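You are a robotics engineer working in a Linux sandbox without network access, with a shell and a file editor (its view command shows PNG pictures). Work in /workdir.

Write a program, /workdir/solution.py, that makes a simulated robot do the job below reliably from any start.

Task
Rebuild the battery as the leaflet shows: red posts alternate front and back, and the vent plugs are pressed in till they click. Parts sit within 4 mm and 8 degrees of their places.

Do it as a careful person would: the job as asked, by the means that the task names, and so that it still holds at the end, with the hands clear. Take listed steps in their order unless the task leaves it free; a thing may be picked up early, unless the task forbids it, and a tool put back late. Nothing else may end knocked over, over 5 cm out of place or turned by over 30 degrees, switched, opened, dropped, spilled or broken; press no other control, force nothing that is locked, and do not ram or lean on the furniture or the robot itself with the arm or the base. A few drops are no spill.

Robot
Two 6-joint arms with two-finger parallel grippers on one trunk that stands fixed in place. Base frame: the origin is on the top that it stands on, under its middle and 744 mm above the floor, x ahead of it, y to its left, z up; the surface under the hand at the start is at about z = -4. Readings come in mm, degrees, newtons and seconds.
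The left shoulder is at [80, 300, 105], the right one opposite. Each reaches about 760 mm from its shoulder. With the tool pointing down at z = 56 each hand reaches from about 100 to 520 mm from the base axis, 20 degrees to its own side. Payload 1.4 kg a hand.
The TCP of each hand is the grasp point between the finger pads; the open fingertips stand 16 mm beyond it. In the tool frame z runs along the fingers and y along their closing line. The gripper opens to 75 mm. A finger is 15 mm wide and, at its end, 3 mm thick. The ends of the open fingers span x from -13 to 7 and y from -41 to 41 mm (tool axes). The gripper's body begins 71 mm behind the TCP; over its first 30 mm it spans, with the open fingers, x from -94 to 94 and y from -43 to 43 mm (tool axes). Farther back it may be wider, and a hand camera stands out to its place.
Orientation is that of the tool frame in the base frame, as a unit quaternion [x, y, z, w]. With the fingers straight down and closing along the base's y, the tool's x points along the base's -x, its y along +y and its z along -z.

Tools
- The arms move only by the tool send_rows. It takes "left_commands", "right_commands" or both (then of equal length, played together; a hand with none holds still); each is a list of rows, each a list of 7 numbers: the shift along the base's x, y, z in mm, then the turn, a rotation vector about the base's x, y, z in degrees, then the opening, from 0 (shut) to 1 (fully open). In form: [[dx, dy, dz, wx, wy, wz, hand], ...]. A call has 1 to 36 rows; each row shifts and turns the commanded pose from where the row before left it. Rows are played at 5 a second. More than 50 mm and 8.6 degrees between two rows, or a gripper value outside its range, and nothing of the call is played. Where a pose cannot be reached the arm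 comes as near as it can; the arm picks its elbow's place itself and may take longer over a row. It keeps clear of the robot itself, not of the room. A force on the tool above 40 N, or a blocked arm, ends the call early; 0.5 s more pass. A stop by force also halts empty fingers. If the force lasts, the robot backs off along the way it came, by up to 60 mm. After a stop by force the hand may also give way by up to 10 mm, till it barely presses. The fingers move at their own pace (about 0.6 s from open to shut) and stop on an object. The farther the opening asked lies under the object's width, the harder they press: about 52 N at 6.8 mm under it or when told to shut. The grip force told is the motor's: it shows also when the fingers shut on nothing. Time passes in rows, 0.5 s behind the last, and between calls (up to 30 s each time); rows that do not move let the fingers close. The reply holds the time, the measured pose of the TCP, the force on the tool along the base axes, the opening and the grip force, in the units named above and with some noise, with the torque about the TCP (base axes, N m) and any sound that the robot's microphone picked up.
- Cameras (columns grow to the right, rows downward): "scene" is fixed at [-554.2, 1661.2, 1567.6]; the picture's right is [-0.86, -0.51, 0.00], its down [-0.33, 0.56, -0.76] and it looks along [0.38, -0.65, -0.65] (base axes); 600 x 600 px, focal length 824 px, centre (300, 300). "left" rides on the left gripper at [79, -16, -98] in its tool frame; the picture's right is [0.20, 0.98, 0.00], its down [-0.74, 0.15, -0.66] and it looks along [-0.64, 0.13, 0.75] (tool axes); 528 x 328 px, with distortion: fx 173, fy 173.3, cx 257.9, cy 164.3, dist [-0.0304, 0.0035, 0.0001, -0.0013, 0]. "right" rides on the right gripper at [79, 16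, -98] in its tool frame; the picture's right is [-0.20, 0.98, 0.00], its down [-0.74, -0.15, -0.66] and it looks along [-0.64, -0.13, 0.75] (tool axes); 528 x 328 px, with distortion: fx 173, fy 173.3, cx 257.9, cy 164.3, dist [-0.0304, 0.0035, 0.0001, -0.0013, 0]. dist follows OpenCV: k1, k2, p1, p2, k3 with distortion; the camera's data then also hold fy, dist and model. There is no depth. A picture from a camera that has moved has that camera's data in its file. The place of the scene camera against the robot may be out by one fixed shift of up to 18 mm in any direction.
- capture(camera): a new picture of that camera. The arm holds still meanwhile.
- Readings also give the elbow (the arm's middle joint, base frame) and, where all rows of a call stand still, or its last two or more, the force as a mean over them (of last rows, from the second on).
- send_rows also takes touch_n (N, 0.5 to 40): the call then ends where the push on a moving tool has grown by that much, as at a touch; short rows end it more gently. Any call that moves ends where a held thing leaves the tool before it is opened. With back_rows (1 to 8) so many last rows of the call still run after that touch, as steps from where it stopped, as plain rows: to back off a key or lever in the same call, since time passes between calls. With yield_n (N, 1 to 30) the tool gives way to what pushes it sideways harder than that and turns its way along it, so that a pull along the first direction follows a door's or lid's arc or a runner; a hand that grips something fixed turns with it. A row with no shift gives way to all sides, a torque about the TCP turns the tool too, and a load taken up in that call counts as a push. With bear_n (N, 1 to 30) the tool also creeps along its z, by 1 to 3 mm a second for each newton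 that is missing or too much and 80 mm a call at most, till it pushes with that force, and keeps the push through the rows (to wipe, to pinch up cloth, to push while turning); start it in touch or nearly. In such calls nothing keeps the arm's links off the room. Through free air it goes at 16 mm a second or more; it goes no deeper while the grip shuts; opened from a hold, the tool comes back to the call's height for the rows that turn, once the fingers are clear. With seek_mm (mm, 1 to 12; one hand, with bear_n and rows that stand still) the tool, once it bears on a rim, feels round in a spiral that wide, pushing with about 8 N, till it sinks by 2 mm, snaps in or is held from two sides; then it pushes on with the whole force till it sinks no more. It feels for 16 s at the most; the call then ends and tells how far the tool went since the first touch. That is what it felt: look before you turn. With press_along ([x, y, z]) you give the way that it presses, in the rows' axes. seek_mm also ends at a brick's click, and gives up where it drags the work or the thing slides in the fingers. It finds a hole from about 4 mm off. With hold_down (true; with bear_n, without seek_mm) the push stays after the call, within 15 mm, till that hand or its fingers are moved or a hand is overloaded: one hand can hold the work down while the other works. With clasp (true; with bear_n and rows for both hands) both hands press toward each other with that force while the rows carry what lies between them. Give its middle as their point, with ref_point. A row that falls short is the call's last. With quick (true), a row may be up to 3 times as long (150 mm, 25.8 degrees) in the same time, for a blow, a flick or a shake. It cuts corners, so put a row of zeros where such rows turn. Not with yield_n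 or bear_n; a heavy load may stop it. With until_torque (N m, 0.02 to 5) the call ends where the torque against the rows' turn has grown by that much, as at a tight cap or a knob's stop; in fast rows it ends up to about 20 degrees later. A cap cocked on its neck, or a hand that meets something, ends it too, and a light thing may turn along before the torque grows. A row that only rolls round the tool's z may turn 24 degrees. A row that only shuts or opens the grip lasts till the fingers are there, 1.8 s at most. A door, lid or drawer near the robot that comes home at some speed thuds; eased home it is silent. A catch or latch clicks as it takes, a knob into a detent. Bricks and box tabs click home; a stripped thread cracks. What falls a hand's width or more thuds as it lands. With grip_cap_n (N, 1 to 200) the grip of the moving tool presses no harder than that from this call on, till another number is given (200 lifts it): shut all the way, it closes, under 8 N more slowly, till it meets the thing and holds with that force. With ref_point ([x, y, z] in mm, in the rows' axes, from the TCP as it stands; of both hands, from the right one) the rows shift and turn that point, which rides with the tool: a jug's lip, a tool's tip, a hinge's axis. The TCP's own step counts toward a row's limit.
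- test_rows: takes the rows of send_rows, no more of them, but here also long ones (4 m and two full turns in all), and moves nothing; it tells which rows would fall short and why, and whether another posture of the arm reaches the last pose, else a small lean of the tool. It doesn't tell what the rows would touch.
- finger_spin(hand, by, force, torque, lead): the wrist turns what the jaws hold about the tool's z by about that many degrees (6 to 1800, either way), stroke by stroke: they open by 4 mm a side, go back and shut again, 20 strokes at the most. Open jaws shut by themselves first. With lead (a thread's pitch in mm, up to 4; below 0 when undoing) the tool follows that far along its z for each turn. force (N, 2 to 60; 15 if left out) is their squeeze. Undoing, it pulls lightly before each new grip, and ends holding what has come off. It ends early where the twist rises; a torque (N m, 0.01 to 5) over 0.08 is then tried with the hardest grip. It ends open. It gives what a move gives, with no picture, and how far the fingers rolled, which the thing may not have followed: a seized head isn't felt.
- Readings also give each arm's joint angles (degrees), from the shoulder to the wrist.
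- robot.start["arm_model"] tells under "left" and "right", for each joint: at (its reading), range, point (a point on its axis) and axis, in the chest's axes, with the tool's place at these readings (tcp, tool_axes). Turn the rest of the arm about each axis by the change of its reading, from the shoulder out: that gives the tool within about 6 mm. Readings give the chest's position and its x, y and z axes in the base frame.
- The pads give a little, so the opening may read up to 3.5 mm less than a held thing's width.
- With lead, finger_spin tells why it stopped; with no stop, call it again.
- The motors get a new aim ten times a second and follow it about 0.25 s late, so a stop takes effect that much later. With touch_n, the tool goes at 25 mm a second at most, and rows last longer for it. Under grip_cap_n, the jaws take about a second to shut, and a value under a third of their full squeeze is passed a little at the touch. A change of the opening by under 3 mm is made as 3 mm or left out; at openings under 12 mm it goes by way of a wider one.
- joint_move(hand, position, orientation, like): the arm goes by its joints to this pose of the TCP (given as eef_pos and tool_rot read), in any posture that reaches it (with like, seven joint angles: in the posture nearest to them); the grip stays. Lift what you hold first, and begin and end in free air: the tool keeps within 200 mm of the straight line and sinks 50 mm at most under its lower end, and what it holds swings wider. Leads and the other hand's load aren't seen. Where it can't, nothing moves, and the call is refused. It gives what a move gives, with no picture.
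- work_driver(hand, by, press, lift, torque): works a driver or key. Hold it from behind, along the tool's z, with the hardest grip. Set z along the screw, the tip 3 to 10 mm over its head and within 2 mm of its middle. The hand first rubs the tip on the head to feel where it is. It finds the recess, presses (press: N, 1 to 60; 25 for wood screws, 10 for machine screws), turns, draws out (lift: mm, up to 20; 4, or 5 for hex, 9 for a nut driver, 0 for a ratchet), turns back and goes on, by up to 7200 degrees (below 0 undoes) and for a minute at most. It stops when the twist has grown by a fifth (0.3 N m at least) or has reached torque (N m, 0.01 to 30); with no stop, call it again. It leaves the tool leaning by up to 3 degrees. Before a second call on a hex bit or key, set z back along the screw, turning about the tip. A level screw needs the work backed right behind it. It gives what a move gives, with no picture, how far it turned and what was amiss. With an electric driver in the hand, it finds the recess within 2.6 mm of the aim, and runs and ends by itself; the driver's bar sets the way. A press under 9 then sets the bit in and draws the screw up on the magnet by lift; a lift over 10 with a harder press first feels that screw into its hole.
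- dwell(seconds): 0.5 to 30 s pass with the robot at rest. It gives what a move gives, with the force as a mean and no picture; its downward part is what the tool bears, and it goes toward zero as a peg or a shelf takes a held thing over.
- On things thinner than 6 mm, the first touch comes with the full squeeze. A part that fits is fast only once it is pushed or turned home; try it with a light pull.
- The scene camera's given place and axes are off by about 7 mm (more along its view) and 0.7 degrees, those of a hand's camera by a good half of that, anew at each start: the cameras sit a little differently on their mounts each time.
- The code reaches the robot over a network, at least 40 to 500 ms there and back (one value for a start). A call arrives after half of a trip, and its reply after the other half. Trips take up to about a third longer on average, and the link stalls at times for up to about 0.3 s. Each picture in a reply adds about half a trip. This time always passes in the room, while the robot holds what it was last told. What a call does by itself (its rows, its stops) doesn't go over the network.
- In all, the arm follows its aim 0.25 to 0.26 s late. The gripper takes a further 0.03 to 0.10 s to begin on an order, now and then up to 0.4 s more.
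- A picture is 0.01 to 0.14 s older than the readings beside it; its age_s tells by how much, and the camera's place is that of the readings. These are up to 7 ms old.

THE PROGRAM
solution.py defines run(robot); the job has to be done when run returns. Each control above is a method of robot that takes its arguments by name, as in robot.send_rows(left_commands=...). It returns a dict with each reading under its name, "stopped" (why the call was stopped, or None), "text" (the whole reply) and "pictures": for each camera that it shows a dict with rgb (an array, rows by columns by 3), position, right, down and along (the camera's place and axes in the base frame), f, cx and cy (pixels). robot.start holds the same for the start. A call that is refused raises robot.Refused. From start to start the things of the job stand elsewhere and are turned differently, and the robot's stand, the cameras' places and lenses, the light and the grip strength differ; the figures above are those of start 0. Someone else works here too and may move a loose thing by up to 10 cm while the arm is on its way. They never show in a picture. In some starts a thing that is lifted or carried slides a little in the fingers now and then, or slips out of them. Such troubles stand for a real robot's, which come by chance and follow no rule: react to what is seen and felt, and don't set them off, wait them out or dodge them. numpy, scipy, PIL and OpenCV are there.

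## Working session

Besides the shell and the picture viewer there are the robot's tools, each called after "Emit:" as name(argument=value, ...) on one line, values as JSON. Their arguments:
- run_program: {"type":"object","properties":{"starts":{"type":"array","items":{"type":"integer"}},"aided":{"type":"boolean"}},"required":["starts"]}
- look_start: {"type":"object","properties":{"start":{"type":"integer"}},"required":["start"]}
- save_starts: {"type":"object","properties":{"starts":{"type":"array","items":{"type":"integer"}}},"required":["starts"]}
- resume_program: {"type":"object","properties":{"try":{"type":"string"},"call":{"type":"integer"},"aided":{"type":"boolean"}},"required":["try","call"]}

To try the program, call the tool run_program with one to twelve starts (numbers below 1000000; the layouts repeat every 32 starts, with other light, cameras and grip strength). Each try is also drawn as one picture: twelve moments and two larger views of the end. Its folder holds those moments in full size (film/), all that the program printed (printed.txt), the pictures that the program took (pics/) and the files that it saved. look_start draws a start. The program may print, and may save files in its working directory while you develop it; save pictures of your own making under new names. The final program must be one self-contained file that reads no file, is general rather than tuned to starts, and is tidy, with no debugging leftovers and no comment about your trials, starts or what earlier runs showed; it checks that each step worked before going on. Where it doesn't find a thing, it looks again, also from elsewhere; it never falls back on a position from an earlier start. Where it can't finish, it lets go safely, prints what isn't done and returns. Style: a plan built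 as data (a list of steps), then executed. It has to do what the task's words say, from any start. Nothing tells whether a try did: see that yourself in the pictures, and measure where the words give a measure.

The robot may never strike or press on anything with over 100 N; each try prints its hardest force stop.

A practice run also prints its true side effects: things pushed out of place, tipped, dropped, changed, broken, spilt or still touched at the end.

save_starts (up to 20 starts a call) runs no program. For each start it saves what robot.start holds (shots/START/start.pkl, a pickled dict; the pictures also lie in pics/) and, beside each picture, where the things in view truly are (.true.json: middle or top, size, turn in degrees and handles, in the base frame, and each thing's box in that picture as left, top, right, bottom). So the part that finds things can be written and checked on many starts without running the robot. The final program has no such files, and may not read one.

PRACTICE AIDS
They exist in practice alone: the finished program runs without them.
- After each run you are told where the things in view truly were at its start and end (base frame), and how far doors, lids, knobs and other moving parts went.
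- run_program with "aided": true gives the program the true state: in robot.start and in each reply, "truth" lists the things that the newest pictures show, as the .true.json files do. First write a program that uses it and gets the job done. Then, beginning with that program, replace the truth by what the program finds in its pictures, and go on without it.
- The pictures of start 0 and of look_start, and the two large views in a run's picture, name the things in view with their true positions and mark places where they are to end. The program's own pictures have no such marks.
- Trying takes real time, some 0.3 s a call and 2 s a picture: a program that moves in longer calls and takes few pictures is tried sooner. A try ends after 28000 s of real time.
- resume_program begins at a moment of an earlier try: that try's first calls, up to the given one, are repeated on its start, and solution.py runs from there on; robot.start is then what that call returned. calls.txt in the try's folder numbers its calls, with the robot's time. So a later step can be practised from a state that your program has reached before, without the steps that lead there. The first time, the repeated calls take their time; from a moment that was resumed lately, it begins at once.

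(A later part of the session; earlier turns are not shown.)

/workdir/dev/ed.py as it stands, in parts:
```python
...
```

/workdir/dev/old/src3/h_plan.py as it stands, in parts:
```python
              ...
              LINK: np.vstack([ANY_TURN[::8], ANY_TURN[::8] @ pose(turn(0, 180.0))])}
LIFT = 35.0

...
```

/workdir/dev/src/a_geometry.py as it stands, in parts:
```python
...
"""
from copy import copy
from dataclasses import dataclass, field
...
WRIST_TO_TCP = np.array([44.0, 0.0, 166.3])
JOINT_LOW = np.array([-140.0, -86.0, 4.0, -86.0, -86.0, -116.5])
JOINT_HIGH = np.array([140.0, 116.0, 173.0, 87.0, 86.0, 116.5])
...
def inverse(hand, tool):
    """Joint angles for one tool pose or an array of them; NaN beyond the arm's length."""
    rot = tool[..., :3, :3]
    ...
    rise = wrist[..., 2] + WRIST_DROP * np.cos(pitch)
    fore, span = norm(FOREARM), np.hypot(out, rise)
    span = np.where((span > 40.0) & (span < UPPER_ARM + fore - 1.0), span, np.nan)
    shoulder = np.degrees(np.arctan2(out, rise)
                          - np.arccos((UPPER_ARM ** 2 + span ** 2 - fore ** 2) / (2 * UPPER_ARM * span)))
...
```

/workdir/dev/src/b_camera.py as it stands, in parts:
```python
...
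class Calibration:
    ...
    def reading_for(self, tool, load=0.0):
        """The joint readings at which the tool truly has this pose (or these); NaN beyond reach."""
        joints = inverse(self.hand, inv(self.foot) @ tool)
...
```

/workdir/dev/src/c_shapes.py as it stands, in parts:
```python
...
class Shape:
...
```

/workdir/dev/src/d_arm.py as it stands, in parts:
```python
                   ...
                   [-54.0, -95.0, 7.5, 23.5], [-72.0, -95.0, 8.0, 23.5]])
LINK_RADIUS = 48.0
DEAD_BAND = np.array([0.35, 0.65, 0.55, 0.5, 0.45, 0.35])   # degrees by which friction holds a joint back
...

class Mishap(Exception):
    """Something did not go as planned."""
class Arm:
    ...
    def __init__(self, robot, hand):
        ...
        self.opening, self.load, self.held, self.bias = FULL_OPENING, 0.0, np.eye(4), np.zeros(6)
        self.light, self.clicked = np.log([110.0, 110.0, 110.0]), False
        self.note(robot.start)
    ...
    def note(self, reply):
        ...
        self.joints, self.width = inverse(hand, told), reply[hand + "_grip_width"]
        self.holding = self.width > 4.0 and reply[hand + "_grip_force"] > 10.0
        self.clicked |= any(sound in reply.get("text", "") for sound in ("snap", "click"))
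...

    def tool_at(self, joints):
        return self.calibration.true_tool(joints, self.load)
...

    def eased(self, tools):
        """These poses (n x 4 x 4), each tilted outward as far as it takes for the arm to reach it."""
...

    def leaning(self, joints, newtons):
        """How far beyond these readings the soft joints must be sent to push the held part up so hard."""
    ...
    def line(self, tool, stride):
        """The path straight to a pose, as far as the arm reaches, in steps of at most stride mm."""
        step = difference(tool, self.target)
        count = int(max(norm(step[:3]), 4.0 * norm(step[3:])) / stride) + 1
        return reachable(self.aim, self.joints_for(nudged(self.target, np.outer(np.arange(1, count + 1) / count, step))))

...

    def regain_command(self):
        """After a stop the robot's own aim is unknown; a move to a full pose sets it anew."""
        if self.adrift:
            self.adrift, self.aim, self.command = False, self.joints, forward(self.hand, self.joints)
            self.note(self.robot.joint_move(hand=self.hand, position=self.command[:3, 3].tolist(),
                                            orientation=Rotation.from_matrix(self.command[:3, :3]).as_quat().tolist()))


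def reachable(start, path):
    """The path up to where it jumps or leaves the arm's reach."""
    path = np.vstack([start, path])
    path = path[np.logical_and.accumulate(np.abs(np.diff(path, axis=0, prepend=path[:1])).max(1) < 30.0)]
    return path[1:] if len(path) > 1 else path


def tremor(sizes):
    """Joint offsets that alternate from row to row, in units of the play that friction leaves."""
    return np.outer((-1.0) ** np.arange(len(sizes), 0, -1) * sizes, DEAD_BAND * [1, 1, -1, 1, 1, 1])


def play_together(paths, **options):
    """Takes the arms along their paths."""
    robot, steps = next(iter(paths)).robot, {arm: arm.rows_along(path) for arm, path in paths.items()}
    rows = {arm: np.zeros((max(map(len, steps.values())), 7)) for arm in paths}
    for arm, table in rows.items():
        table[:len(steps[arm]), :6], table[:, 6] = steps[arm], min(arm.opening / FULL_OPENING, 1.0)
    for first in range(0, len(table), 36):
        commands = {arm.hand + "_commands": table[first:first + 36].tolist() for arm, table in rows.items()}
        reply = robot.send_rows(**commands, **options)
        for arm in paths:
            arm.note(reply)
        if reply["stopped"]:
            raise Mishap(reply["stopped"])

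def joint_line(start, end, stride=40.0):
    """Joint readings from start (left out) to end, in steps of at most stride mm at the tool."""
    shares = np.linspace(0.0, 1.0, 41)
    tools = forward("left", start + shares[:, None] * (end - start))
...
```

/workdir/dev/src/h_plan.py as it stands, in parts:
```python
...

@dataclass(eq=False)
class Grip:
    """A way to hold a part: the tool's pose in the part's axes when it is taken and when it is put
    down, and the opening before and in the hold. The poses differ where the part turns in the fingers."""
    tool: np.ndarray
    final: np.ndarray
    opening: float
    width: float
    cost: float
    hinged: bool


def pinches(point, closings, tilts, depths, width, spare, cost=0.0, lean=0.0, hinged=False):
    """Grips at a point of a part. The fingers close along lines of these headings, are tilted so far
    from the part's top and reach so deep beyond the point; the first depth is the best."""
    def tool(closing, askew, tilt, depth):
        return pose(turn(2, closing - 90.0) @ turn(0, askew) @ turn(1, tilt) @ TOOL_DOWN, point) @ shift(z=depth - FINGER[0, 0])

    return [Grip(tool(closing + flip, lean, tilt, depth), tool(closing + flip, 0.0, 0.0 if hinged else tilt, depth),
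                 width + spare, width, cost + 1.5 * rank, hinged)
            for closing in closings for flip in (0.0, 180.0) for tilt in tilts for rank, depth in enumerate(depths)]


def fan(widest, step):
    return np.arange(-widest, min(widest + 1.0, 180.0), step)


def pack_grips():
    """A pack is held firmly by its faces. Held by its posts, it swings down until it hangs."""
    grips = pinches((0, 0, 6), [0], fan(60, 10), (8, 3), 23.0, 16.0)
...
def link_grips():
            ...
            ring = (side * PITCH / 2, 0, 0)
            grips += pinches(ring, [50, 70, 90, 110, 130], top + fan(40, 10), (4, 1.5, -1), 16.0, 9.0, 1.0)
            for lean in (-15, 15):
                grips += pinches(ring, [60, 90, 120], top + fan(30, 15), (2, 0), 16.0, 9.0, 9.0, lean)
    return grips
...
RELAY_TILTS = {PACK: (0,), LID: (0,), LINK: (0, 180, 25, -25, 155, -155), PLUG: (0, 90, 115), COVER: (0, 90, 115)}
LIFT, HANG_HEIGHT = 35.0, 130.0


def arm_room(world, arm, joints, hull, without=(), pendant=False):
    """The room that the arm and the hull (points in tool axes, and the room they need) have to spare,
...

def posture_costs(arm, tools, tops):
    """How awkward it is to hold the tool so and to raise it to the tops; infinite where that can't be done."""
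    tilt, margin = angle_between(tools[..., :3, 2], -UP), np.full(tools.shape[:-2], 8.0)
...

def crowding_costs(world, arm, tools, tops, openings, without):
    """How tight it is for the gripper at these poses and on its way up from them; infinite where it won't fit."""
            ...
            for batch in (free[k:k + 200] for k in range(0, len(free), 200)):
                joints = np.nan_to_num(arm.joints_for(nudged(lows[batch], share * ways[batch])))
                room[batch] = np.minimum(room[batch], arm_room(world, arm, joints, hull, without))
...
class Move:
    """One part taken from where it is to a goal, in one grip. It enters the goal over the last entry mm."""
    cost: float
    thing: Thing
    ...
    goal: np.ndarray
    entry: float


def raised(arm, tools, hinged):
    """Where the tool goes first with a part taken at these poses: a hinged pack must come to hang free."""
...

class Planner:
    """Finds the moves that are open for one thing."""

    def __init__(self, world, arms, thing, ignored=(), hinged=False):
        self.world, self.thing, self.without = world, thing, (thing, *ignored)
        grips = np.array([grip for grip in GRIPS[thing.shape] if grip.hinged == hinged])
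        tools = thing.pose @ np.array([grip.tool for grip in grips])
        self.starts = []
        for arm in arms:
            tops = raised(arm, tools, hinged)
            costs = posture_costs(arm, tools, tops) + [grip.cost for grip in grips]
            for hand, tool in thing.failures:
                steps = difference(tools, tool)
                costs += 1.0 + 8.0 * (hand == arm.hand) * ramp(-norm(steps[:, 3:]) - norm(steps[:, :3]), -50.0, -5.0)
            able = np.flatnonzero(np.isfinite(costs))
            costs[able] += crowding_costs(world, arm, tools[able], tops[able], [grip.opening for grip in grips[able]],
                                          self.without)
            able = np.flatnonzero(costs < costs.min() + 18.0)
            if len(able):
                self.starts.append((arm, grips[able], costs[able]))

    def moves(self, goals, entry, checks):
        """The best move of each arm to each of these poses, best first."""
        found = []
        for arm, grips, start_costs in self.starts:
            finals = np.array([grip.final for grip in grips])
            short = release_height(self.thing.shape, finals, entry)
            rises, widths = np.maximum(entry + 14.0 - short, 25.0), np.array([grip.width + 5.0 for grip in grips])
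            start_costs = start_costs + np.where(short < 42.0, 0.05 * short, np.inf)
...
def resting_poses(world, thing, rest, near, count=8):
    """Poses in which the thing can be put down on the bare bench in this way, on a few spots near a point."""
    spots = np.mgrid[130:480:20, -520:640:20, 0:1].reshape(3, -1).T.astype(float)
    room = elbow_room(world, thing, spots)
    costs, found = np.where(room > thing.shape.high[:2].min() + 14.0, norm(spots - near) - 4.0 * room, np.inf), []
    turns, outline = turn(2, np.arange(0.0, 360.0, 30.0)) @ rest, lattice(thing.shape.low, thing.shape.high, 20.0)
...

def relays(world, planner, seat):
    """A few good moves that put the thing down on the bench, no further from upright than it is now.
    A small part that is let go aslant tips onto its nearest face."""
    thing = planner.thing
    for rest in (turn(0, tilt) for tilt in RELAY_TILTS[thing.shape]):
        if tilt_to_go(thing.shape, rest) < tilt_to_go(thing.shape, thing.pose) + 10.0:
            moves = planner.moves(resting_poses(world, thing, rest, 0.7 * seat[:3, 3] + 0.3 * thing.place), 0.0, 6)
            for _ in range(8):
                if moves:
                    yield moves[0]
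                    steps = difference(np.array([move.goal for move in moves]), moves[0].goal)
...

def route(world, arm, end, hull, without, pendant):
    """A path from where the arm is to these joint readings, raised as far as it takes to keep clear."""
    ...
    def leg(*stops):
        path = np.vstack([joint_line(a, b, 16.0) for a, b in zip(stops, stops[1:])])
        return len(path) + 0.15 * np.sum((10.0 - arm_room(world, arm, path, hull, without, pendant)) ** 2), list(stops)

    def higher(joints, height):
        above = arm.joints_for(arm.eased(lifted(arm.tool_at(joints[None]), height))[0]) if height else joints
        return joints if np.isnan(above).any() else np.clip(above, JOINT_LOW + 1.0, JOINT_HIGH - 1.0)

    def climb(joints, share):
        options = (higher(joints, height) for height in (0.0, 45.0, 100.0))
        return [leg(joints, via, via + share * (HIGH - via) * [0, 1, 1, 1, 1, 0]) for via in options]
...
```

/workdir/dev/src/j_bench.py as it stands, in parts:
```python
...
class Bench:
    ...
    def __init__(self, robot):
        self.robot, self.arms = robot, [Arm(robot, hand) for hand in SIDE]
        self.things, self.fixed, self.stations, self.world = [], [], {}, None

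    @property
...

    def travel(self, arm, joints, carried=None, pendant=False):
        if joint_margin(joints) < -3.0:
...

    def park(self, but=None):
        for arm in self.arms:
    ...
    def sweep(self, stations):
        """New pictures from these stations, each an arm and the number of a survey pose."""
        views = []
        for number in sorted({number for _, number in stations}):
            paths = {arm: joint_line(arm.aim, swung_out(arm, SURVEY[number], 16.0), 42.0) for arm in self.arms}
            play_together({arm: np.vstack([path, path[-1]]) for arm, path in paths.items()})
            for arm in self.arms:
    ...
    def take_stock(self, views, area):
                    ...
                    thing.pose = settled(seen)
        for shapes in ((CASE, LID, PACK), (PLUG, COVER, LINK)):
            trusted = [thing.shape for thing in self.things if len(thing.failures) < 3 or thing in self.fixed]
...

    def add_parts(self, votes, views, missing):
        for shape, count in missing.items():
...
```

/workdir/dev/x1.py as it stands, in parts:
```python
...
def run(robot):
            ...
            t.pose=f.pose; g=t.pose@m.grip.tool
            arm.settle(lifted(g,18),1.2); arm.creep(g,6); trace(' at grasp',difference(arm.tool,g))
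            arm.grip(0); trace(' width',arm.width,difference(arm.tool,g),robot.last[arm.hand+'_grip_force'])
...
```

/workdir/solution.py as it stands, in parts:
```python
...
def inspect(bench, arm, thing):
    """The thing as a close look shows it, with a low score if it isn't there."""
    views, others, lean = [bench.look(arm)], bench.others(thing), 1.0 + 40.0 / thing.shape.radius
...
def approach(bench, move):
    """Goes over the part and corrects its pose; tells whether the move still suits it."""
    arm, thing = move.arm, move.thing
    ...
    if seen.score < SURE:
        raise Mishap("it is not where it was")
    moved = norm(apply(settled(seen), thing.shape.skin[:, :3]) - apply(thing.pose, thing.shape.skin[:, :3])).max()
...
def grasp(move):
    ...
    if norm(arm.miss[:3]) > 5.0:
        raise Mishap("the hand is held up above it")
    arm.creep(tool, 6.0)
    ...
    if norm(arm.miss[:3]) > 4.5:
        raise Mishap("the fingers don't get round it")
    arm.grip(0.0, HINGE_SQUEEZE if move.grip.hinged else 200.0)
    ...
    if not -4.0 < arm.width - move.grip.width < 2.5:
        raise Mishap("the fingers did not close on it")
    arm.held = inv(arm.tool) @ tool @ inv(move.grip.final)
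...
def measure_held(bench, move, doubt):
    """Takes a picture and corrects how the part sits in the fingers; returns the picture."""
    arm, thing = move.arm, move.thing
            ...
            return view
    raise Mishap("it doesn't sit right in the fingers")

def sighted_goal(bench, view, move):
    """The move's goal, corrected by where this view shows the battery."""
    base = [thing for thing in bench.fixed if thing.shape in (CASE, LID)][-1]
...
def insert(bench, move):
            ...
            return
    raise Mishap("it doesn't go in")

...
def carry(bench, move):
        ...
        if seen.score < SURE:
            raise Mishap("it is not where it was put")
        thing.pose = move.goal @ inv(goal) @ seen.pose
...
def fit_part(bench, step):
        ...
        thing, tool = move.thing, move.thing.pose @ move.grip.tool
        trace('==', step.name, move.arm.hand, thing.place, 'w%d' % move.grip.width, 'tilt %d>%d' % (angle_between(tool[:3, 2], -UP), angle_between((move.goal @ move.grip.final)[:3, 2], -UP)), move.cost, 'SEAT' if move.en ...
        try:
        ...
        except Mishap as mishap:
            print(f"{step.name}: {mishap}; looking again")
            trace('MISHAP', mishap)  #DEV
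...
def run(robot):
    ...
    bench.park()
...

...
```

```bash
cd /workdir/dev; cp -r src old/src5; cat > e1.py <<'E'
from ed import *
sub('a','JOINT_LOW = np.array([-140.0, -86.0, 4.0,','JOINT_LOW = np.array([-140.0, -86.0, 30.0,')
sub('a','''"""Joint angles for one tool pose or an array of them; NaN beyond the arm's length."""''','''"""Joint angles for one tool pose or an array of them; beyond the arm's length, those that come nearest."""''')
sub('a','''    fore, span = norm(FOREARM), np.hypot(out, rise)
    span = np.where((span > 40.0) & (span < UPPER_ARM + fore - 1.0), span, np.nan)
''','''    fore = norm(FOREARM)
    span = np.clip(np.hypot(out, rise), 40.0, UPPER_ARM + fore - 3.0)
''')
sub('a','from copy import copy','from contextlib import suppress\nfrom copy import copy')
sub('b',' (or these); NaN beyond reach.',' (or these).')
# arm
sub('d','class Mishap','''def fold_margin(hand, joints, opening):
    """Degrees by which the elbow may yet bend before the robot keeps the gripper off the upper arm."""
    margin, bent = np.full(joints.shape[:-1], 20.0), joints[..., 2] > 112.0
    points, _, tools = arm_chain(hand, joints[bent])
    balls = apply(tools, GRIPPER_BALLS[:, :3] * [1, SIDE[hand], 1]) - points[:, 1, None]
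    apart = (np.broadcast_to(opening, bent.shape)[bent] / 2 - 12.0)[:, None] * GRIPPER_BALLS[:, 4]
    balls, along = balls + apart[..., None] * tools[:, None, :3, 1], unit(points[:, 2] - points[:, 1])[:, None]
    gaps = norm(balls - along * np.maximum(np.sum(balls * along, -1, keepdims=True), 0.0)) - GRIPPER_BALLS[:, 3]
    margin[bent] = gaps.min(1) / 4.5
    return margin


class Mishap''')
sub('d','LINK_RADIUS = 48.0','''# Balls that the robot keeps off its upper arm's axis: centre, radius, and the finger that each goes with.
GRIPPER_BALLS = np.array([[-75, 0, -70, 93, 0], [85, -22, -112, 67, 0], [-42, 0, -151, 80, 0], [-20, 0, -80, 88, 0],
                          [-19, 0, -57, 94, 1], [-19, 0, -57, 94, -1]], float)
LINK_RADIUS = 48.0''')
cut('d','        self.light, self.clicked','    def tool_at','''        self.light, self.clicked, self.partner = np.log([110.0, 110.0, 110.0]), False, None
        self.note(robot.start)
        self.aim, self.command, self.adrift = self.joints, forward(hand, self.joints), False

    def note(self, reply):
        hand = self.hand
        told = pose(Rotation.from_quat(reply[hand + "_tool_rot"]).as_matrix(), reply[hand + "_eef_pos"])
        self.joints, self.width = inverse(hand, told), reply[hand + "_grip_width"]
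        self.holding = self.opening == 0.0 and self.width > 4.0 and reply[hand + "_grip_force"] > 8.0
        self.clicked |= any(sound in reply.get("text", "") for sound in ("snap", "click"))
        if interruption(reply):
            self.aim, self.command, self.adrift = self.joints, told, True

''')
cut('d','    def eased','    def leaning','''    def eased(self, tools, opening, spare):
        """These poses (n x 4 x 4), tilted outward where the arm is stretched or the wrist at its stop,
        and shifted outward where the arm is folded too far, till so many degrees are to spare."""
        outward = unit((tools[:, :3, 3] - arm_base(self.hand)) * [1, 1, 0])
        for _ in range(20):
            joints = self.joints_for(tools)
            strained = np.minimum(joints[:, 2:3] - JOINT_LOW[2], JOINT_HIGH[3] - joints[:, 3:4]) < spare
            folded = fold_margin(self.hand, joints, opening)[:, None] < spare
            if not (strained | folded).any():
                break
            tools = nudged(tools, np.hstack([3.0 * outward * folded, 1.5 * np.cross(outward, UP) * strained]))
        return tools

    def near(self, tools):
        """Joint readings for a pose or several, eased as far as need be."""
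        eased = self.eased(np.reshape(tools, (-1, 4, 4)), max(self.opening, self.width), 0.3)
        return self.joints_for(eased.reshape(tools.shape))

''')
sub('d','return reachable(self.aim, self.joints_for(nudged(self.target, np.outer(np.arange(1, count + 1) / count, step))))','return unbroken(self.aim, self.near(nudged(self.target, np.outer(np.arange(1, count + 1) / count, step))))')
sub('d','The path straight to a pose, as far as the arm reaches, in','The path straight to a pose, in')
cut('d','    def regain_command','def tremor','''    def regain_command(self):
        """After a stop the robot's own aim is unknown; a move to a full pose sets it anew."""
        if self.adrift:
            here = forward(self.hand, self.joints)
            with suppress(self.robot.Refused):
                reply = self.robot.joint_move(hand=self.hand, position=here[:3, 3].tolist(),
                                              orientation=Rotation.from_matrix(here[:3, :3]).as_quat().tolist())
                self.adrift, self.aim, self.command = False, self.joints, here
                self.take_reply(reply)

    def take_reply(self, reply):
        for arm in (self, self.partner):
            arm.note(reply)
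        if interruption(reply):
            raise Mishap(interruption(reply))


def interruption(reply):
    """Why a call was cut short, if it was."""
    if "out of reach" in reply.get("text", ""):
        return "the arm fell short"
    return (reply.get("stopped") or "").split(";")[0]


def unbroken(start, path):
    """The path up to where it jumps."""
    path = np.vstack([start, path])
    path = path[np.logical_and.accumulate(np.abs(np.diff(path, axis=0, prepend=path[:1])).max(1) < 30.0)]
    return path[1:] if len(path) > 1 else path


''')
sub('d','''    robot, steps = next(iter(paths)).robot, {''','''    leader, steps = next(iter(paths)), {''')
cut('d','        reply = robot.send_rows','\n\ndef joint_line','        leader.take_reply(leader.robot.send_rows(**commands, **options))\n')
# planner
cut('h','@dataclass(eq=False)\nclass Grip','def fan','''@dataclass(eq=False)
class Grip:
    """A way to hold a part: the tool's pose in the part's axes when it is taken and when it is put
    down, and the opening before and in the hold. The poses differ where the part turns in the fingers."""
    tool: np.ndarray
    final: np.ndarray
    opening: float
    width: float
    cost: float
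    hinged: bool


def pinches(point, closings, tilts, depths, width, spare, cost=0.0, lean=0.0, twist=0.0, hinged=False):
    """Grips at a point of a part. The fingers close along lines of these headings, are tilted so far
    from the part's top and reach so deep beyond the point; the first depth is the best. Shutting them
    takes out any lean and twists the part; a hinged part can then tilt further between them."""
    def tool(closing, askew, tilt, depth):
        return pose(turn(2, closing - 90.0) @ turn(0, askew) @ turn(1, tilt) @ TOOL_DOWN, point) @ shift(z=depth - FINGER[0, 0])

    return [Grip(tool(closing + flip, lean, tilt, depth), tool(closing + flip + twist, 0.0, final, depth),
                 width + spare, width, cost + 1.5 * rank + abs(tilt - final) / 20.0, hinged)
            for closing in closings for flip in (0.0, 180.0) for rank, depth in enumerate(depths) for tilt in tilts
            for final in ({np.clip(tilt, -most, most) for most in (0.0, 25.0, 50.0)} if hinged else [tilt])]


''')
sub('h','"""A pack is held firmly by its faces. Held by its posts, it swings down until it hangs."""','"""A pack is held firmly by its faces, or as in a hinge by its posts."""')
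sub('h','''[50, 70, 90, 110, 130], top + fan(40, 10), (4, 1.5, -1), 16.0, 9.0, 1.0)
''','''[76, 90, 104], top + fan(40, 10), (4, 1.5, -1), 16.0, 9.0, 2.0)
            for twist in (-20, 20):
                grips += pinches(ring, [90 - 1.9 * twist], top + fan(40, 10), (4, 1.5), 16.0, 9.0, 9.0, twist=twist)
''')
sub('h','[60, 90, 120], top','[75, 90, 105], top')
sub('h','LIFT, HANG_HEIGHT = 35.0, 130.0','LIFT = 35.0')
cut('h','def arm_room','def crowding_costs','''def arm_room(world, arm, joints, hull, without):
    """The room that the arm and the hull (points in tool axes, and the room they need) have to spare."""
    tools, balls = arm.tool_at(joints), arm.calibration.links(joints)
    points, outer = apply(tools, hull[:, :3]), np.flatnonzero(hull[:, 3] > 10.0)[::2]
    room = (norm(points[:, outer, None] - balls[:, None, :7:2]).min(2) - np.minimum(hull[outer, 3], 20.0)).min(1) - 35.0
    points, wanted = np.concatenate([points, balls[:, 10:]], 1), np.append(hull[:, 3], [LINK_RADIUS] * (balls.shape[1] - 10))
    beside = (norm(points[..., :2] - arm_base(arm.hand)[:2] * [1, -1]) - wanted).min(1) - 52.0
    return np.minimum(world.room(points, wanted, without), np.minimum(room, beside))


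def posture_costs(arm, tools, tops, openings):
    """How awkward it is to hold the tool so and to raise it to the tops; infinite where that can't be done."""
    tilt, margin = angle_between(tools[..., :3, 2], -UP), np.full(tools.shape[:-2], 8.0)
    able, openings = (tilt < 76.0) & (np.abs(tools[..., 2, 1]) < 0.72), np.broadcast_to(openings, tilt.shape)
    for poses in (tools, tops):
        joints = arm.joints_for(poses[able])
        margin[able] = np.min([joint_margin(joints), fold_margin(arm.hand, joints, openings[able]), margin[able]], 0)
        able &= margin > 1.5
    return np.where(able, (tilt / 25.0) ** 2 + 0.25 * (8.0 - margin), np.inf)


''')
sub('h','np.nan_to_num(arm.joints_for(nudged(lows[batch], share * ways[batch])))','arm.joints_for(nudged(lows[batch], share * ways[batch]))')
cut('h','def raised','    def moves','''class Planner:
    """Finds the moves that are open for one thing."""

    def __init__(self, world, arms, thing, ignored=(), hinged=False):
        self.world, self.thing, self.without, self.starts = world, thing, (thing, *ignored), []
        self.tipping = hinged and lies(thing)
        every = np.array([grip for grip in GRIPS[thing.shape] if grip.hinged == hinged
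                          and (self.tipping or not hinged or np.array_equal(grip.tool, grip.final))])
        poses, openings = thing.pose @ np.array([grip.tool for grip in every]), np.array([grip.opening for grip in every])
        for arm in arms:
            able = np.isfinite(posture_costs(arm, poses, poses, openings))
            if able.any():
                self._add_starts(arm, every[able], poses[able], openings[able])

    def _add_starts(self, arm, grips, tools, openings):
        tops = arm.eased(lifted(tools, LIFT), openings, 1.6)
        costs = posture_costs(arm, tools, tops, openings) + 0.1 * norm(difference(tops, lifted(tools, LIFT)))
        costs += [grip.cost for grip in grips]
        for hand, tool in self.thing.failures:
            steps = difference(tools, tool)
            costs += 1.0 + 8.0 * (hand == arm.hand) * ramp(-norm(steps[:, 3:]) - norm(steps[:, :3]), -50.0, -5.0)
        able = np.isfinite(costs)
        costs[able] += crowding_costs(self.world, arm, tools[able], tops[able], openings[able], self.without)
        able = costs < costs.min() + 18.0
        if able.any():
            self.starts.append((arm, grips[able], costs[able]))

''')
sub('h','posture_costs(arm, tools, tops)\n                goal','posture_costs(arm, tools, tops, widths)\n                goal')
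sub('h','''    room = elbow_room(world, thing, spots)
''','''    spots = spots[np.min([norm(spots - arm_base(hand) * [1, 1, 0]) for hand in SIDE], 0) > 170.0]
    room = elbow_room(world, thing, spots)
''')
sub('h','def relays(','''def lies(pack):
    return tilt_to_go(PACK, pack.pose) > 20.0


def foot_of(pack):
    """A frame, in the pack's axes, at the lowest corner of its foot."""
    corners = np.array([(x, y, PACK.low[2]) for x in (-10.3, 10.3) for y in (-37.8, 37.8)])
    return pose(place=corners[np.argmin(corners @ pack.pose[2, :3])])


def stood_up(pack, drag):
    """A lying pack's pose once its foot is drawn so far toward its posts and it is tipped onto it."""
    foot, length = foot_of(pack), pack.pose[:3, 2]
    step = np.append(drag * length * [1, 1, 0], unit(np.cross(length, UP)) * angle_between(length, UP))
    return nudged(pack.pose @ foot, step) @ inv(foot)


def relays(''')
sub('h','''    thing = planner.thing
    for rest''','''    thing = planner.thing
    if planner.tipping and (thing.pose @ foot_of(thing))[2, 3] < 14.0 and len(thing.failures) < 3:
        moves = planner.moves(np.array([stood_up(thing, drag) for drag in (28.0, 50.0)]), 0.0, 60)
        yield from moves
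        if moves:
            return
    for rest''')
sub('h','def route(world, arm, end, hull, without, pendant):','def route(world, arm, end, hull, without):')
sub('h','''        return len(path) + 0.15 * np.sum((10.0 - arm_room(world, arm, path, hull, without, pendant)) ** 2), list(stops)
''','''        unfolded = 12.0 * fold_margin(arm.hand, path, max(arm.opening, arm.width)) - 15.0
        room = np.minimum(arm_room(world, arm, path, hull, without), unfolded)
        return len(path) + 0.15 * np.sum((10.0 - room) ** 2), list(stops)
''')
cut('h','        above = arm.joints_for(arm.eased','\n    def climb','''        return np.clip(arm.near(lifted(arm.tool_at(joints), height)), JOINT_LOW, JOINT_HIGH) if height else joints
''')
sub('h','def route(','''def visible_share(arm, tool, thing, others):
    """How much of the thing's near side the camera sees from this pose of the tool."""
    eye, skin = (tool @ arm.calibration.mount)[:3, 3], thing.shape.skin[::len(thing.shape.skin) // 60 + 1]
    points = apply(thing.pose, skin[:, :3])
    points = np.vstack([eye, points[np.sum((eye - points) * (skin[:, 3:6] @ thing.pose[:3, :3].T), 1) > 0.0]])
    hidden = np.zeros(len(points) - 1, bool)
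    for other in [Thing(gripper_shape(arm.opening), tool), *others]:
        if norm(other.place - thing.place) < 250.0:
            local = apply(inv(other.pose), points)
            hidden |= other.shape.hides(local[0], local[1:])
    end_on = ramp(abs(unit(eye - thing.place) @ thing.pose[:3, 2]), 0.0, 0.75) if thing.shape is COVER else 1.0
    return (1.0 - hidden.mean()) * end_on


def viewpoint(world, arm, thing, wished):
    """A pose of the tool from which the camera sees the thing well: the wished one if that will do."""
    others = [other for other in world.things if other is not thing]
    best, least = wished, 40.0 * (0.7 - visible_share(arm, wished, thing, others))
    if least > 0.0:
        rots = (turn(2, np.arange(0.0, 360.0, 30.0))[:, None] @ turn(1, [0.0, 25.0, -25.0]) @ TOOL_DOWN).reshape(-1, 3, 3)
        tools = arm.eased(np.vstack([pose(rots, wished[:3, 3] + height * UP) for height in (10.0, 90.0)]), arm.opening, 2.0)
        costs = 0.3 * posture_costs(arm, tools, tools, arm.opening) + 0.01 * norm(difference(tools, wished))
        costs += crowding_costs(world, arm, tools, lifted(tools, -8.0), [arm.opening] * len(tools), ())
        for tool, cost in zip(tools[costs < 12.0], costs[costs < 12.0]):
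            cost += 40.0 * (0.7 - visible_share(arm, tool, thing, others))
            if cost < least:
                best, least = tool, cost
    return best


def route(''')
# bench
sub('j','''        self.things, self.fixed, self.stations, self.world = [], [], {}, None
''','''        self.arms[1].partner, self.arms[0].partner = self.arms
        self.things, self.fixed, self.stations, self.world = [], [], {}, None
        self.expected, self.unfinished, self.unclear = None, None, None
''')
cut('j','    def travel','    def park','''    def travel(self, arm, joints, carried=None):
        if joint_margin(joints) < -6.0:
            raise Mishap("it is out of reach")
        hull = gripper_hull(max(arm.opening, arm.width))
        if carried:
            skin = apply(arm.held, lattice(carried.shape.low, carried.shape.high, 25.0))
            hull = np.vstack([hull, np.column_stack([skin, np.full(len(skin), 3.0)])])
        arm.regain_command()
        arm.play(route(self.world, arm, joints, hull, [carried]))

''')
sub('j','''        views = []
        for number''','''        views = []
        for arm in self.arms:
            arm.regain_command()
        for number''')
sub('j','''        for shapes in ((CASE''','''        self.look_in_seat(views)
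        for shapes in ((CASE''')
sub('j','    def add_parts','''    def look_in_seat(self, views):
        """A part that has gone missing may have dropped into the seat that it was meant for."""
        seated = self.expected
        if seated and sum(thing.shape is seated.shape for thing in self.things) < KINDS[seated.shape].count:
            seen = refined(seated, nearest_views(views, seated.place + 30.0 * UP, 8), self.things, 0.6)
            trace('  in seat?', seen.score, difference(seen.pose, seated.pose))  #DEV
            if seen.score > SURE + 0.1 and not any(overlap(seen, other) for other in self.things if other.shape is seen.shape):
                self.things.append(seen)

    def add_parts''')
E
python e1.py; cat > src/k_job.py <<'E'


# --------------------------------------------------------------------------------------------------
# Handling the parts
# --------------------------------------------------------------------------------------------------

ATTEMPTS, SURVEYS, HINGE_SQUEEZE = 18, 3, 20.0
MASSES = {PACK: 0.5, LID: 0.1}
PUSHES = {PLUG: 36.0, COVER: 24.0}
TAPS = np.array([(0.0, 0.0), (1.0, 0.0), (-0.5, 0.9), (-0.5, -0.9)])


def inspect(bench, arm, thing):
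    """The thing as a close look shows it, with a low score if it isn't there."""
    views, others, lean = [bench.look(arm)], bench.others(thing), 1.0 + 40.0 / thing.shape.radius
    seen = search(thing, views, [3.0, 3.0, 0.8, lean, lean, 4.0], others, starts=4)
    seen.score *= min(1.0, 0.3 + colour_match(seen, views, others))
    trace(' look', seen.score, difference(seen.pose, thing.pose), miss(seen)); snap('look', views[0], [seen])  #DEV
    return right_way_up(seen, views, others)


def approach(bench, move):
    """Goes over the part and corrects its pose; tells whether the move still suits it."""
    arm, thing = move.arm, move.thing
    bench.park(but=arm)
    arm.opening, arm.bias = move.grip.opening, np.zeros(6)
    above = lifted(thing.pose @ move.grip.tool, LIFT)
    outlook = viewpoint(bench.world, arm, thing, above)
    bench.travel(arm, arm.near(outlook))
    seen = inspect(bench, arm, thing)
    if seen.score < SURE:
        raise Mishap("it is not where it was")
    moved = norm(apply(settled(seen), thing.shape.skin[:, :3]) - apply(thing.pose, thing.shape.skin[:, :3])).max()
    thing.pose = settled(seen)
    if moved < 6.0 and outlook is not above:
        bench.travel(arm, arm.near(lifted(thing.pose @ move.grip.tool, LIFT)))
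    return moved < 6.0


def grasp(move, newtons):
    arm, tool = move.arm, move.thing.pose @ move.grip.tool
    arm.settle(lifted(tool, 20.0), 1.5)
    if norm(arm.miss[:3]) > 5.0:
        raise Mishap("the hand is held up above it")
    arm.creep(tool, 6.0)
    trace(' at grasp', -arm.miss)  #DEV
    if 1.5 < norm(arm.miss[:3]) < 7.0:
        arm.bias += 0.7 * (arm.aim - arm.joints)
        arm.creep(tool, 6.0)
        trace(' at grasp', -arm.miss)  #DEV
    if norm(difference(arm.tool, tool)[:3]) > 4.5:
        raise Mishap("the fingers don't get round it")
    arm.grip(0.0, newtons)
    trace(' width', arm.width, -arm.miss, arm.robot.last[arm.hand + '_grip_force'])  #DEV
    if not -4.0 < arm.width - move.grip.width < 2.5:
        raise Mishap("the fingers did not close on it")
    arm.held, arm.clicked = inv(arm.tool) @ tool @ inv(move.grip.final), False


def let_go(arm, spare, rise):
    arm.load = 0.0
    arm.grip(arm.width + spare)
    arm.bias = np.zeros(6)
    arm.play(arm.line(lifted(arm.target, rise), 12.0))


def measure_held(bench, move, doubt):
    """Takes a picture and corrects how the part sits in the fingers; returns the picture."""
    arm, thing = move.arm, move.thing
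    view = bench.look(arm)
    tool, unmasked = arm.tool_at(view.joints), copy(view)
    unmasked.clear, gripper = np.ones_like(view.clear), [Thing(gripper_shape(arm.width), tool)]
    spread = np.kron(np.eye(2), tool[:3, :3]) @ np.diag([1.5, 1.5, 1.5, 1.5, 6.0 if move.grip.hinged else 2.5, 2.5])
    for scale in (doubt, 2.5):
        seen = search(Thing(thing.shape, tool @ arm.held), [unmasked], scale * spread, gripper)
        trace(' held', seen.score, difference(inv(tool) @ seen.pose, arm.held), miss(seen), arm.width); snap('held', unmasked, [seen])  #DEV
        if seen.score > 0.47:
            arm.held, thing.pose = inv(tool) @ seen.pose, seen.pose
            return view
    raise Mishap("it doesn't sit right in the fingers")


def sighted_goal(bench, view, move):
    """The move's goal, corrected by where this view shows the battery."""
    base = [thing for thing in bench.fixed if thing.shape in (CASE, LID)][-1]
    spread = [2.5, 2.5, 1.5, 0.5, 0.5, 1.0] if base.shape is LID else [2.0, 2.0, 0.3, 0.2, 0.2, 0.6]
    seen = fit(base, [view], spread, bench.others(base))
    trace(' base', seen.score, difference(seen.pose, base.pose))  #DEV
    return pose(turn(2, difference(seen.pose, base.pose)[5]) @ move.goal[:3, :3], (seen.pose @ inv(base.pose) @ move.goal)[:3, 3])


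def lower(move, tool):
    """Lowers the held part into its seat and pushes it home; tells whether it went in."""
    arm, shape, entry = move.arm, move.thing.shape, move.entry
    arm.settle(lifted(tool, entry + 6.0), 0.8)
    for height in [entry - 10.0] * (entry > 20.0) + [release_height(shape, inv(arm.held), entry) - 1.0]:
        arm.creep(lifted(tool, height), 3.0 if height > entry - 30.0 else 8.0)
        trace(' lowered', height, difference(arm.tool @ arm.held, lifted(tool, height) @ arm.held))  #DEV
        if (arm.tool @ arm.held - arm.target @ arm.held)[2, 3] > 6.0 + 4.0 * (shape is COVER):
            return False
    if shape in PUSHES and not arm.clicked:
        arm.press(PUSHES[shape])
    return arm.clicked or shape is not PLUG


def insert(bench, move):
    """Takes the held part to its seat and sets it in, aiming anew where it catches."""
    arm, entry = move.arm, move.entry
    measure_held(bench, move, 1.0)
    bench.travel(arm, arm.near(lifted(move.goal @ inv(arm.held), entry + 18.0)), move.thing)
    goal = move.goal
    for tap in TAPS:
        arm.settle(lifted(goal @ inv(arm.held), entry + 10.0), 2.5)
        goal = sighted_goal(bench, measure_held(bench, move, 0.6), move)
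        if lower(move, shift(*(tap * (1.3 + 0.015 * entry))) @ goal @ inv(arm.held)):
            return
    raise Mishap("it doesn't go in")


def check_seat(bench, move):
    """Looks at the part that was just set in, and notes where it truly is."""
    thing, view = move.thing, bench.look(move.arm)
    goal = sighted_goal(bench, view, move)
    seen = search(Thing(thing.shape, goal), [view], [1.2, 1.2, 3.0, 2.0, 2.0, 2.0], bench.others(thing), starts=4)
    trace(' after', seen.score, difference(seen.pose, goal), miss(thing), move.arm.clicked); snap('after', view, [seen])  #DEV
    if seen.score < SURE:
        bench.things.remove(thing)
        raise Mishap("it is not where it was put")
    thing.pose = move.goal @ inv(goal) @ seen.pose


def put_down(bench, move, goal):
    """Sets the held part on the bench."""
    arm = move.arm
    above = lifted(goal @ inv(arm.held), 25.0)
    bench.travel(arm, arm.near(above), move.thing)
    arm.settle(above, 4.0)
    with suppress(Mishap):
        measure_held(bench, move, 1.0)
    arm.play(arm.line(lifted(goal @ inv(arm.held), 15.0), 8.0))
    arm.creep(lifted(goal @ inv(arm.held), -1.0), 4.0)
    move.thing.pose = goal
    trace(' put down', -arm.miss, miss(move.thing))  #DEV


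def tip_up(move, standing):
    """Tips a lying pack onto its foot by the posts: it first turns between the fingers, then with them."""
    arm, pack, foot = move.arm, move.thing, foot_of(move.thing)
    shares = np.linspace(0.0, 1.0, 29)[1:, None]
    step, slip = difference(standing @ foot, pack.pose @ foot), difference(move.grip.final, move.grip.tool)
    packs = nudged(pack.pose @ foot, np.hstack([ramp(shares, 0.05, 0.4) * step[:3], shares * step[3:]])) @ inv(foot)
    grips = nudged(move.grip.tool, ramp(shares, 0.0, np.clip(norm(slip[3:]) / norm(step[3:]), 0.1, 1.0)) * slip)
    arm.play(unbroken(arm.aim, arm.near(lifted(packs @ grips, -3.0 * ramp(shares[:, 0], 0.3, 0.8)))))
    arm.creep(arm.target, 4.0)
    pack.pose = standing
    trace(' tipped', slip, -arm.miss, arm.width, miss(pack))  #DEV


def carry(bench, move):
    """Takes the part to its goal and lets it go there."""
    arm, thing = move.arm, move.thing
    tipping = move.grip.hinged and lies(thing)
    in_place = tipping and norm(move.goal[:3, 3] - stood_up(thing, 0.0)[:3, 3]) < 51.0
    grasp(move, HINGE_SQUEEZE if in_place else 200.0)
    if tipping:
        tip_up(move, move.goal if in_place else stood_up(thing, 28.0))
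    if not in_place:
        arm.load, move.origin = MASSES.get(thing.shape, 0.0), thing.pose
        path = arm.line(lifted(arm.target, LIFT), 10.0)
        arm.play(np.vstack([path, path[-1]]))
        if move.entry:
            insert(bench, move)
        else:
            put_down(bench, move, move.goal)
    thing.pose, move.origin = move.goal, None
    let_go(arm, 6.0 if move.entry else move.grip.opening - move.grip.width, max(LIFT, move.entry - 30.0))
    if move.entry and not arm.clicked:
        check_seat(bench, move)
    elif not move.entry and tilt_to_go(thing.shape, move.goal) > 1.0:
        bench.things.remove(thing)
        bench.unclear = thing.place


def recover(bench):
    """After a mishap: puts back what the hand still carries, lets go and withdraws the hand."""
    move = bench.unfinished
    if move:
        arm, origin, move.origin = move.arm, move.origin, None
        if arm.holding and origin is not None:
            arm.play(arm.line(lifted(arm.target, 25.0), 12.0))
            put_down(bench, move, origin)
        else:
            bench.unclear = arm.tool[:3, 3]
        let_go(arm, 8.0 * arm.holding, LIFT)
        bench.unfinished = None


def in_seat(thing, seat):
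    steps = difference(thing.pose, seat @ SYMMETRIES[thing.shape])
    turned = norm(steps[:, 3:5]) + np.abs(steps[:, 5]) * (thing.shape not in (PLUG, COVER))
    return norm(steps[0, :2]) < 3.2 and -6.0 < steps[0, 2] < 2.8 and turned.min() < 8.0


def advance(bench, step, patience):
    """Makes one move toward the step's end; tells whether there was one to make."""
    seat = bench.case.pose @ step.seat
    bench.expected = Thing(step.shape, seat)
    parts = [thing for thing in bench.loose(step.shape) if len(thing.failures) < patience]
    parts.sort(key=lambda thing: (len(thing.failures), norm(thing.place - seat[:3, 3])))
    move = parts and next_move(bench.world, bench.arms, parts, seat, step.entry)
    if move:
        bench.unfinished, tool = move, move.thing.pose @ move.grip.tool
        trace('==', step.name, move.arm.hand, move.thing.place, 'w%d' % move.grip.width, 'tilt %d>%d' % (angle_between(tool[:3, 2], -UP), angle_between((move.goal @ move.grip.final)[:3, 2], -UP)), move.cost, 'SEAT' if move.entry else 'posts' if move.grip.hinged else 'relay', 'part %d>%d' % (angle_between(move.thing.pose[:3, 2], UP), angle_between(move.goal[:3, 2], UP)))  #DEV
        move.thing.failures.append((move.arm.hand, tool))
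        if approach(bench, move):
            carry(bench, move)
        move.thing.failures.pop()
        bench.unfinished = None
    return bool(move)


def seated_part(bench, step):
    """The part that sits in the step's seat as it should, if any."""
    if bench.fixed and (not step.clicks or any(arm.clicked for arm in bench.arms)):
        return next((thing for thing in bench.loose(step.shape) if in_seat(thing, bench.case.pose @ step.seat)), None)
    return None


def carry_out(bench, step):
    """Works at one step of the plan; tells whether its part is in its seat in the end."""
    surveys = 0
    for arm in bench.arms:
        arm.clicked = False
    for _ in range(ATTEMPTS):
        try:
            recover(bench)
            if bench.unclear is not None:
                bench.look_around(bench.unclear)
                bench.unclear = None
            part = seated_part(bench, step)
            if part:
                part.pose = bench.case.pose @ step.seat
                bench.fixed.append(part)
                return True
            if not (bench.fixed and advance(bench, step, 4 + 2 * surveys)):
                surveys += 1
                if surveys > SURVEYS:
                    break
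                bench.survey()
        except (Mishap, bench.robot.Refused, np.linalg.LinAlgError) as mishap:
            print(f"{step.name}: {mishap}")
            trace('MISHAP', mishap)  #DEV
    return False


def withdraw(bench):
    """Empties the hands and takes them clear of the work."""
    for _ in range(3):
        with suppress(Mishap, bench.robot.Refused):
            recover(bench)
            if bench.world:
                bench.park()
            return


def run(robot):
    bench, plan = Bench(robot), build_plan()
    while plan and carry_out(bench, plan[0]):
        trace('DONE', plan[0].name); dump(bench)  #DEV
        plan.pop(0)
    withdraw(bench)
    print("Not done: " + ", ".join(step.name for step in plan) if plan else "The battery is rebuilt.")
E
python - <<'E'
from ed import *
sub('h','''It enters the goal over the last entry mm."""''','''It enters the goal over the last entry mm.
    While it is off the ground, origin is where it came from."""''')
sub('h','    entry: float\n','    entry: float\n    origin: np.ndarray = None\n')
E
cat > x3.py <<'E'
LIMIT=800; ATTEMPTS=9; SURVEYS=1
def run(robot):
    robot=Logged(robot); bench=Bench(robot); s=cached(bench); plan=build_plan()
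    try:
        while plan and carry_out(bench, plan[0]): trace('DONE',plan.pop(0).name); dump(bench)
        withdraw(bench)
    except BaseException: trace(traceback.format_exc())
    dump(bench); print('left',len(plan),'cpu %.0f'%time.process_time(),'MB',resource.getrusage(0).ru_maxrss//1024)
E
cat q7.py q14.py
```

```text
from dl import *
class FR:
    def __init__(s,d): s.start=readlog(d)[0][2]
for s in map(int,sys.argv[1:]):
  Ps,err,G=pickle.load(open(DS[s]+'/cal.pkl','rb')); r=FR(DS[s]); arms=[Arm(r,h) for h in SIDE]
  for a in arms: a.calibration.errors=err[a.hand]
  th=[t for t in things_of(s) if t.score>.45]; t0=time.time(); W=World(th,np.load(DS[s]+'/H.npy')); case=th[0]; loose=th[1:]; o='== %d'%s
  for t in loose: t.pose=settled(t)
  for st in build_plan():
    seat=case.pose@st.seat; t0=time.time(); o+=' '
    for k in range(5):
        c=sorted([t for t in loose if t.shape is st.shape],key=lambda t:norm(t.place-case.place))
        if not c: o+='none'; break
        m=next_move(W,arms,c,seat,st.entry)
        if m is None: t=c[0]; o+='FAIL%s(%d)%s'%(NAME[t.shape],angle_between(t.pose[:3,2],UP),t.place.round()); t.pose=seat; loose.remove(t); break
        t=m.thing
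        if m.cost>12 or not m.entry or k: o+='%s(%d)%s%d:%d>%d/%.0f'%(NAME[t.shape][:2],angle_between(t.pose[:3,2],UP),m.arm.hand[0],m.grip.width,angle_between((t.pose@m.grip.tool)[:3,2],-UP),angle_between((m.goal@m.grip.final)[:3,2],-UP),m.cost)
        else: o+='.'
        t.pose=m.goal
        if m.entry: loose.remove(t); break
        if t.shape in (PLUG,COVER,LINK):
            a=angle_between(t.pose[:3,2],UP); t.pose=pose(from_rotvec(unit(np.cross(UP,t.pose[:3,2]))*(round(a/90)*90-a))@t.pose[:3,:3],t.place); t.pose[2,3]-=apply(t.pose,t.shape.edges[:,:3])[:,2].min()
        t.pose=settled(t); o+='+'
    if time.time()-t0>4: o+='[%.0fs]'%(time.time()-t0)
  print(o,flush=True)
from dl import *
class FR:
    def __init__(s,d): s.start=readlog(d)[0][2]
def setup(s):
  Ps,err,G=pickle.load(open(DS[s]+'/cal.pkl','rb')); r=FR(DS[s]); arms=[Arm(r,h) for h in SIDE]
  for a in arms: a.calibration.errors=err[a.hand]
  th=[t for t in things_of(s) if t.score>.45]
  for t in th: t.pose=settled(t)
  return arms,th,World(th,np.load(DS[s]+'/H.npy'))
```

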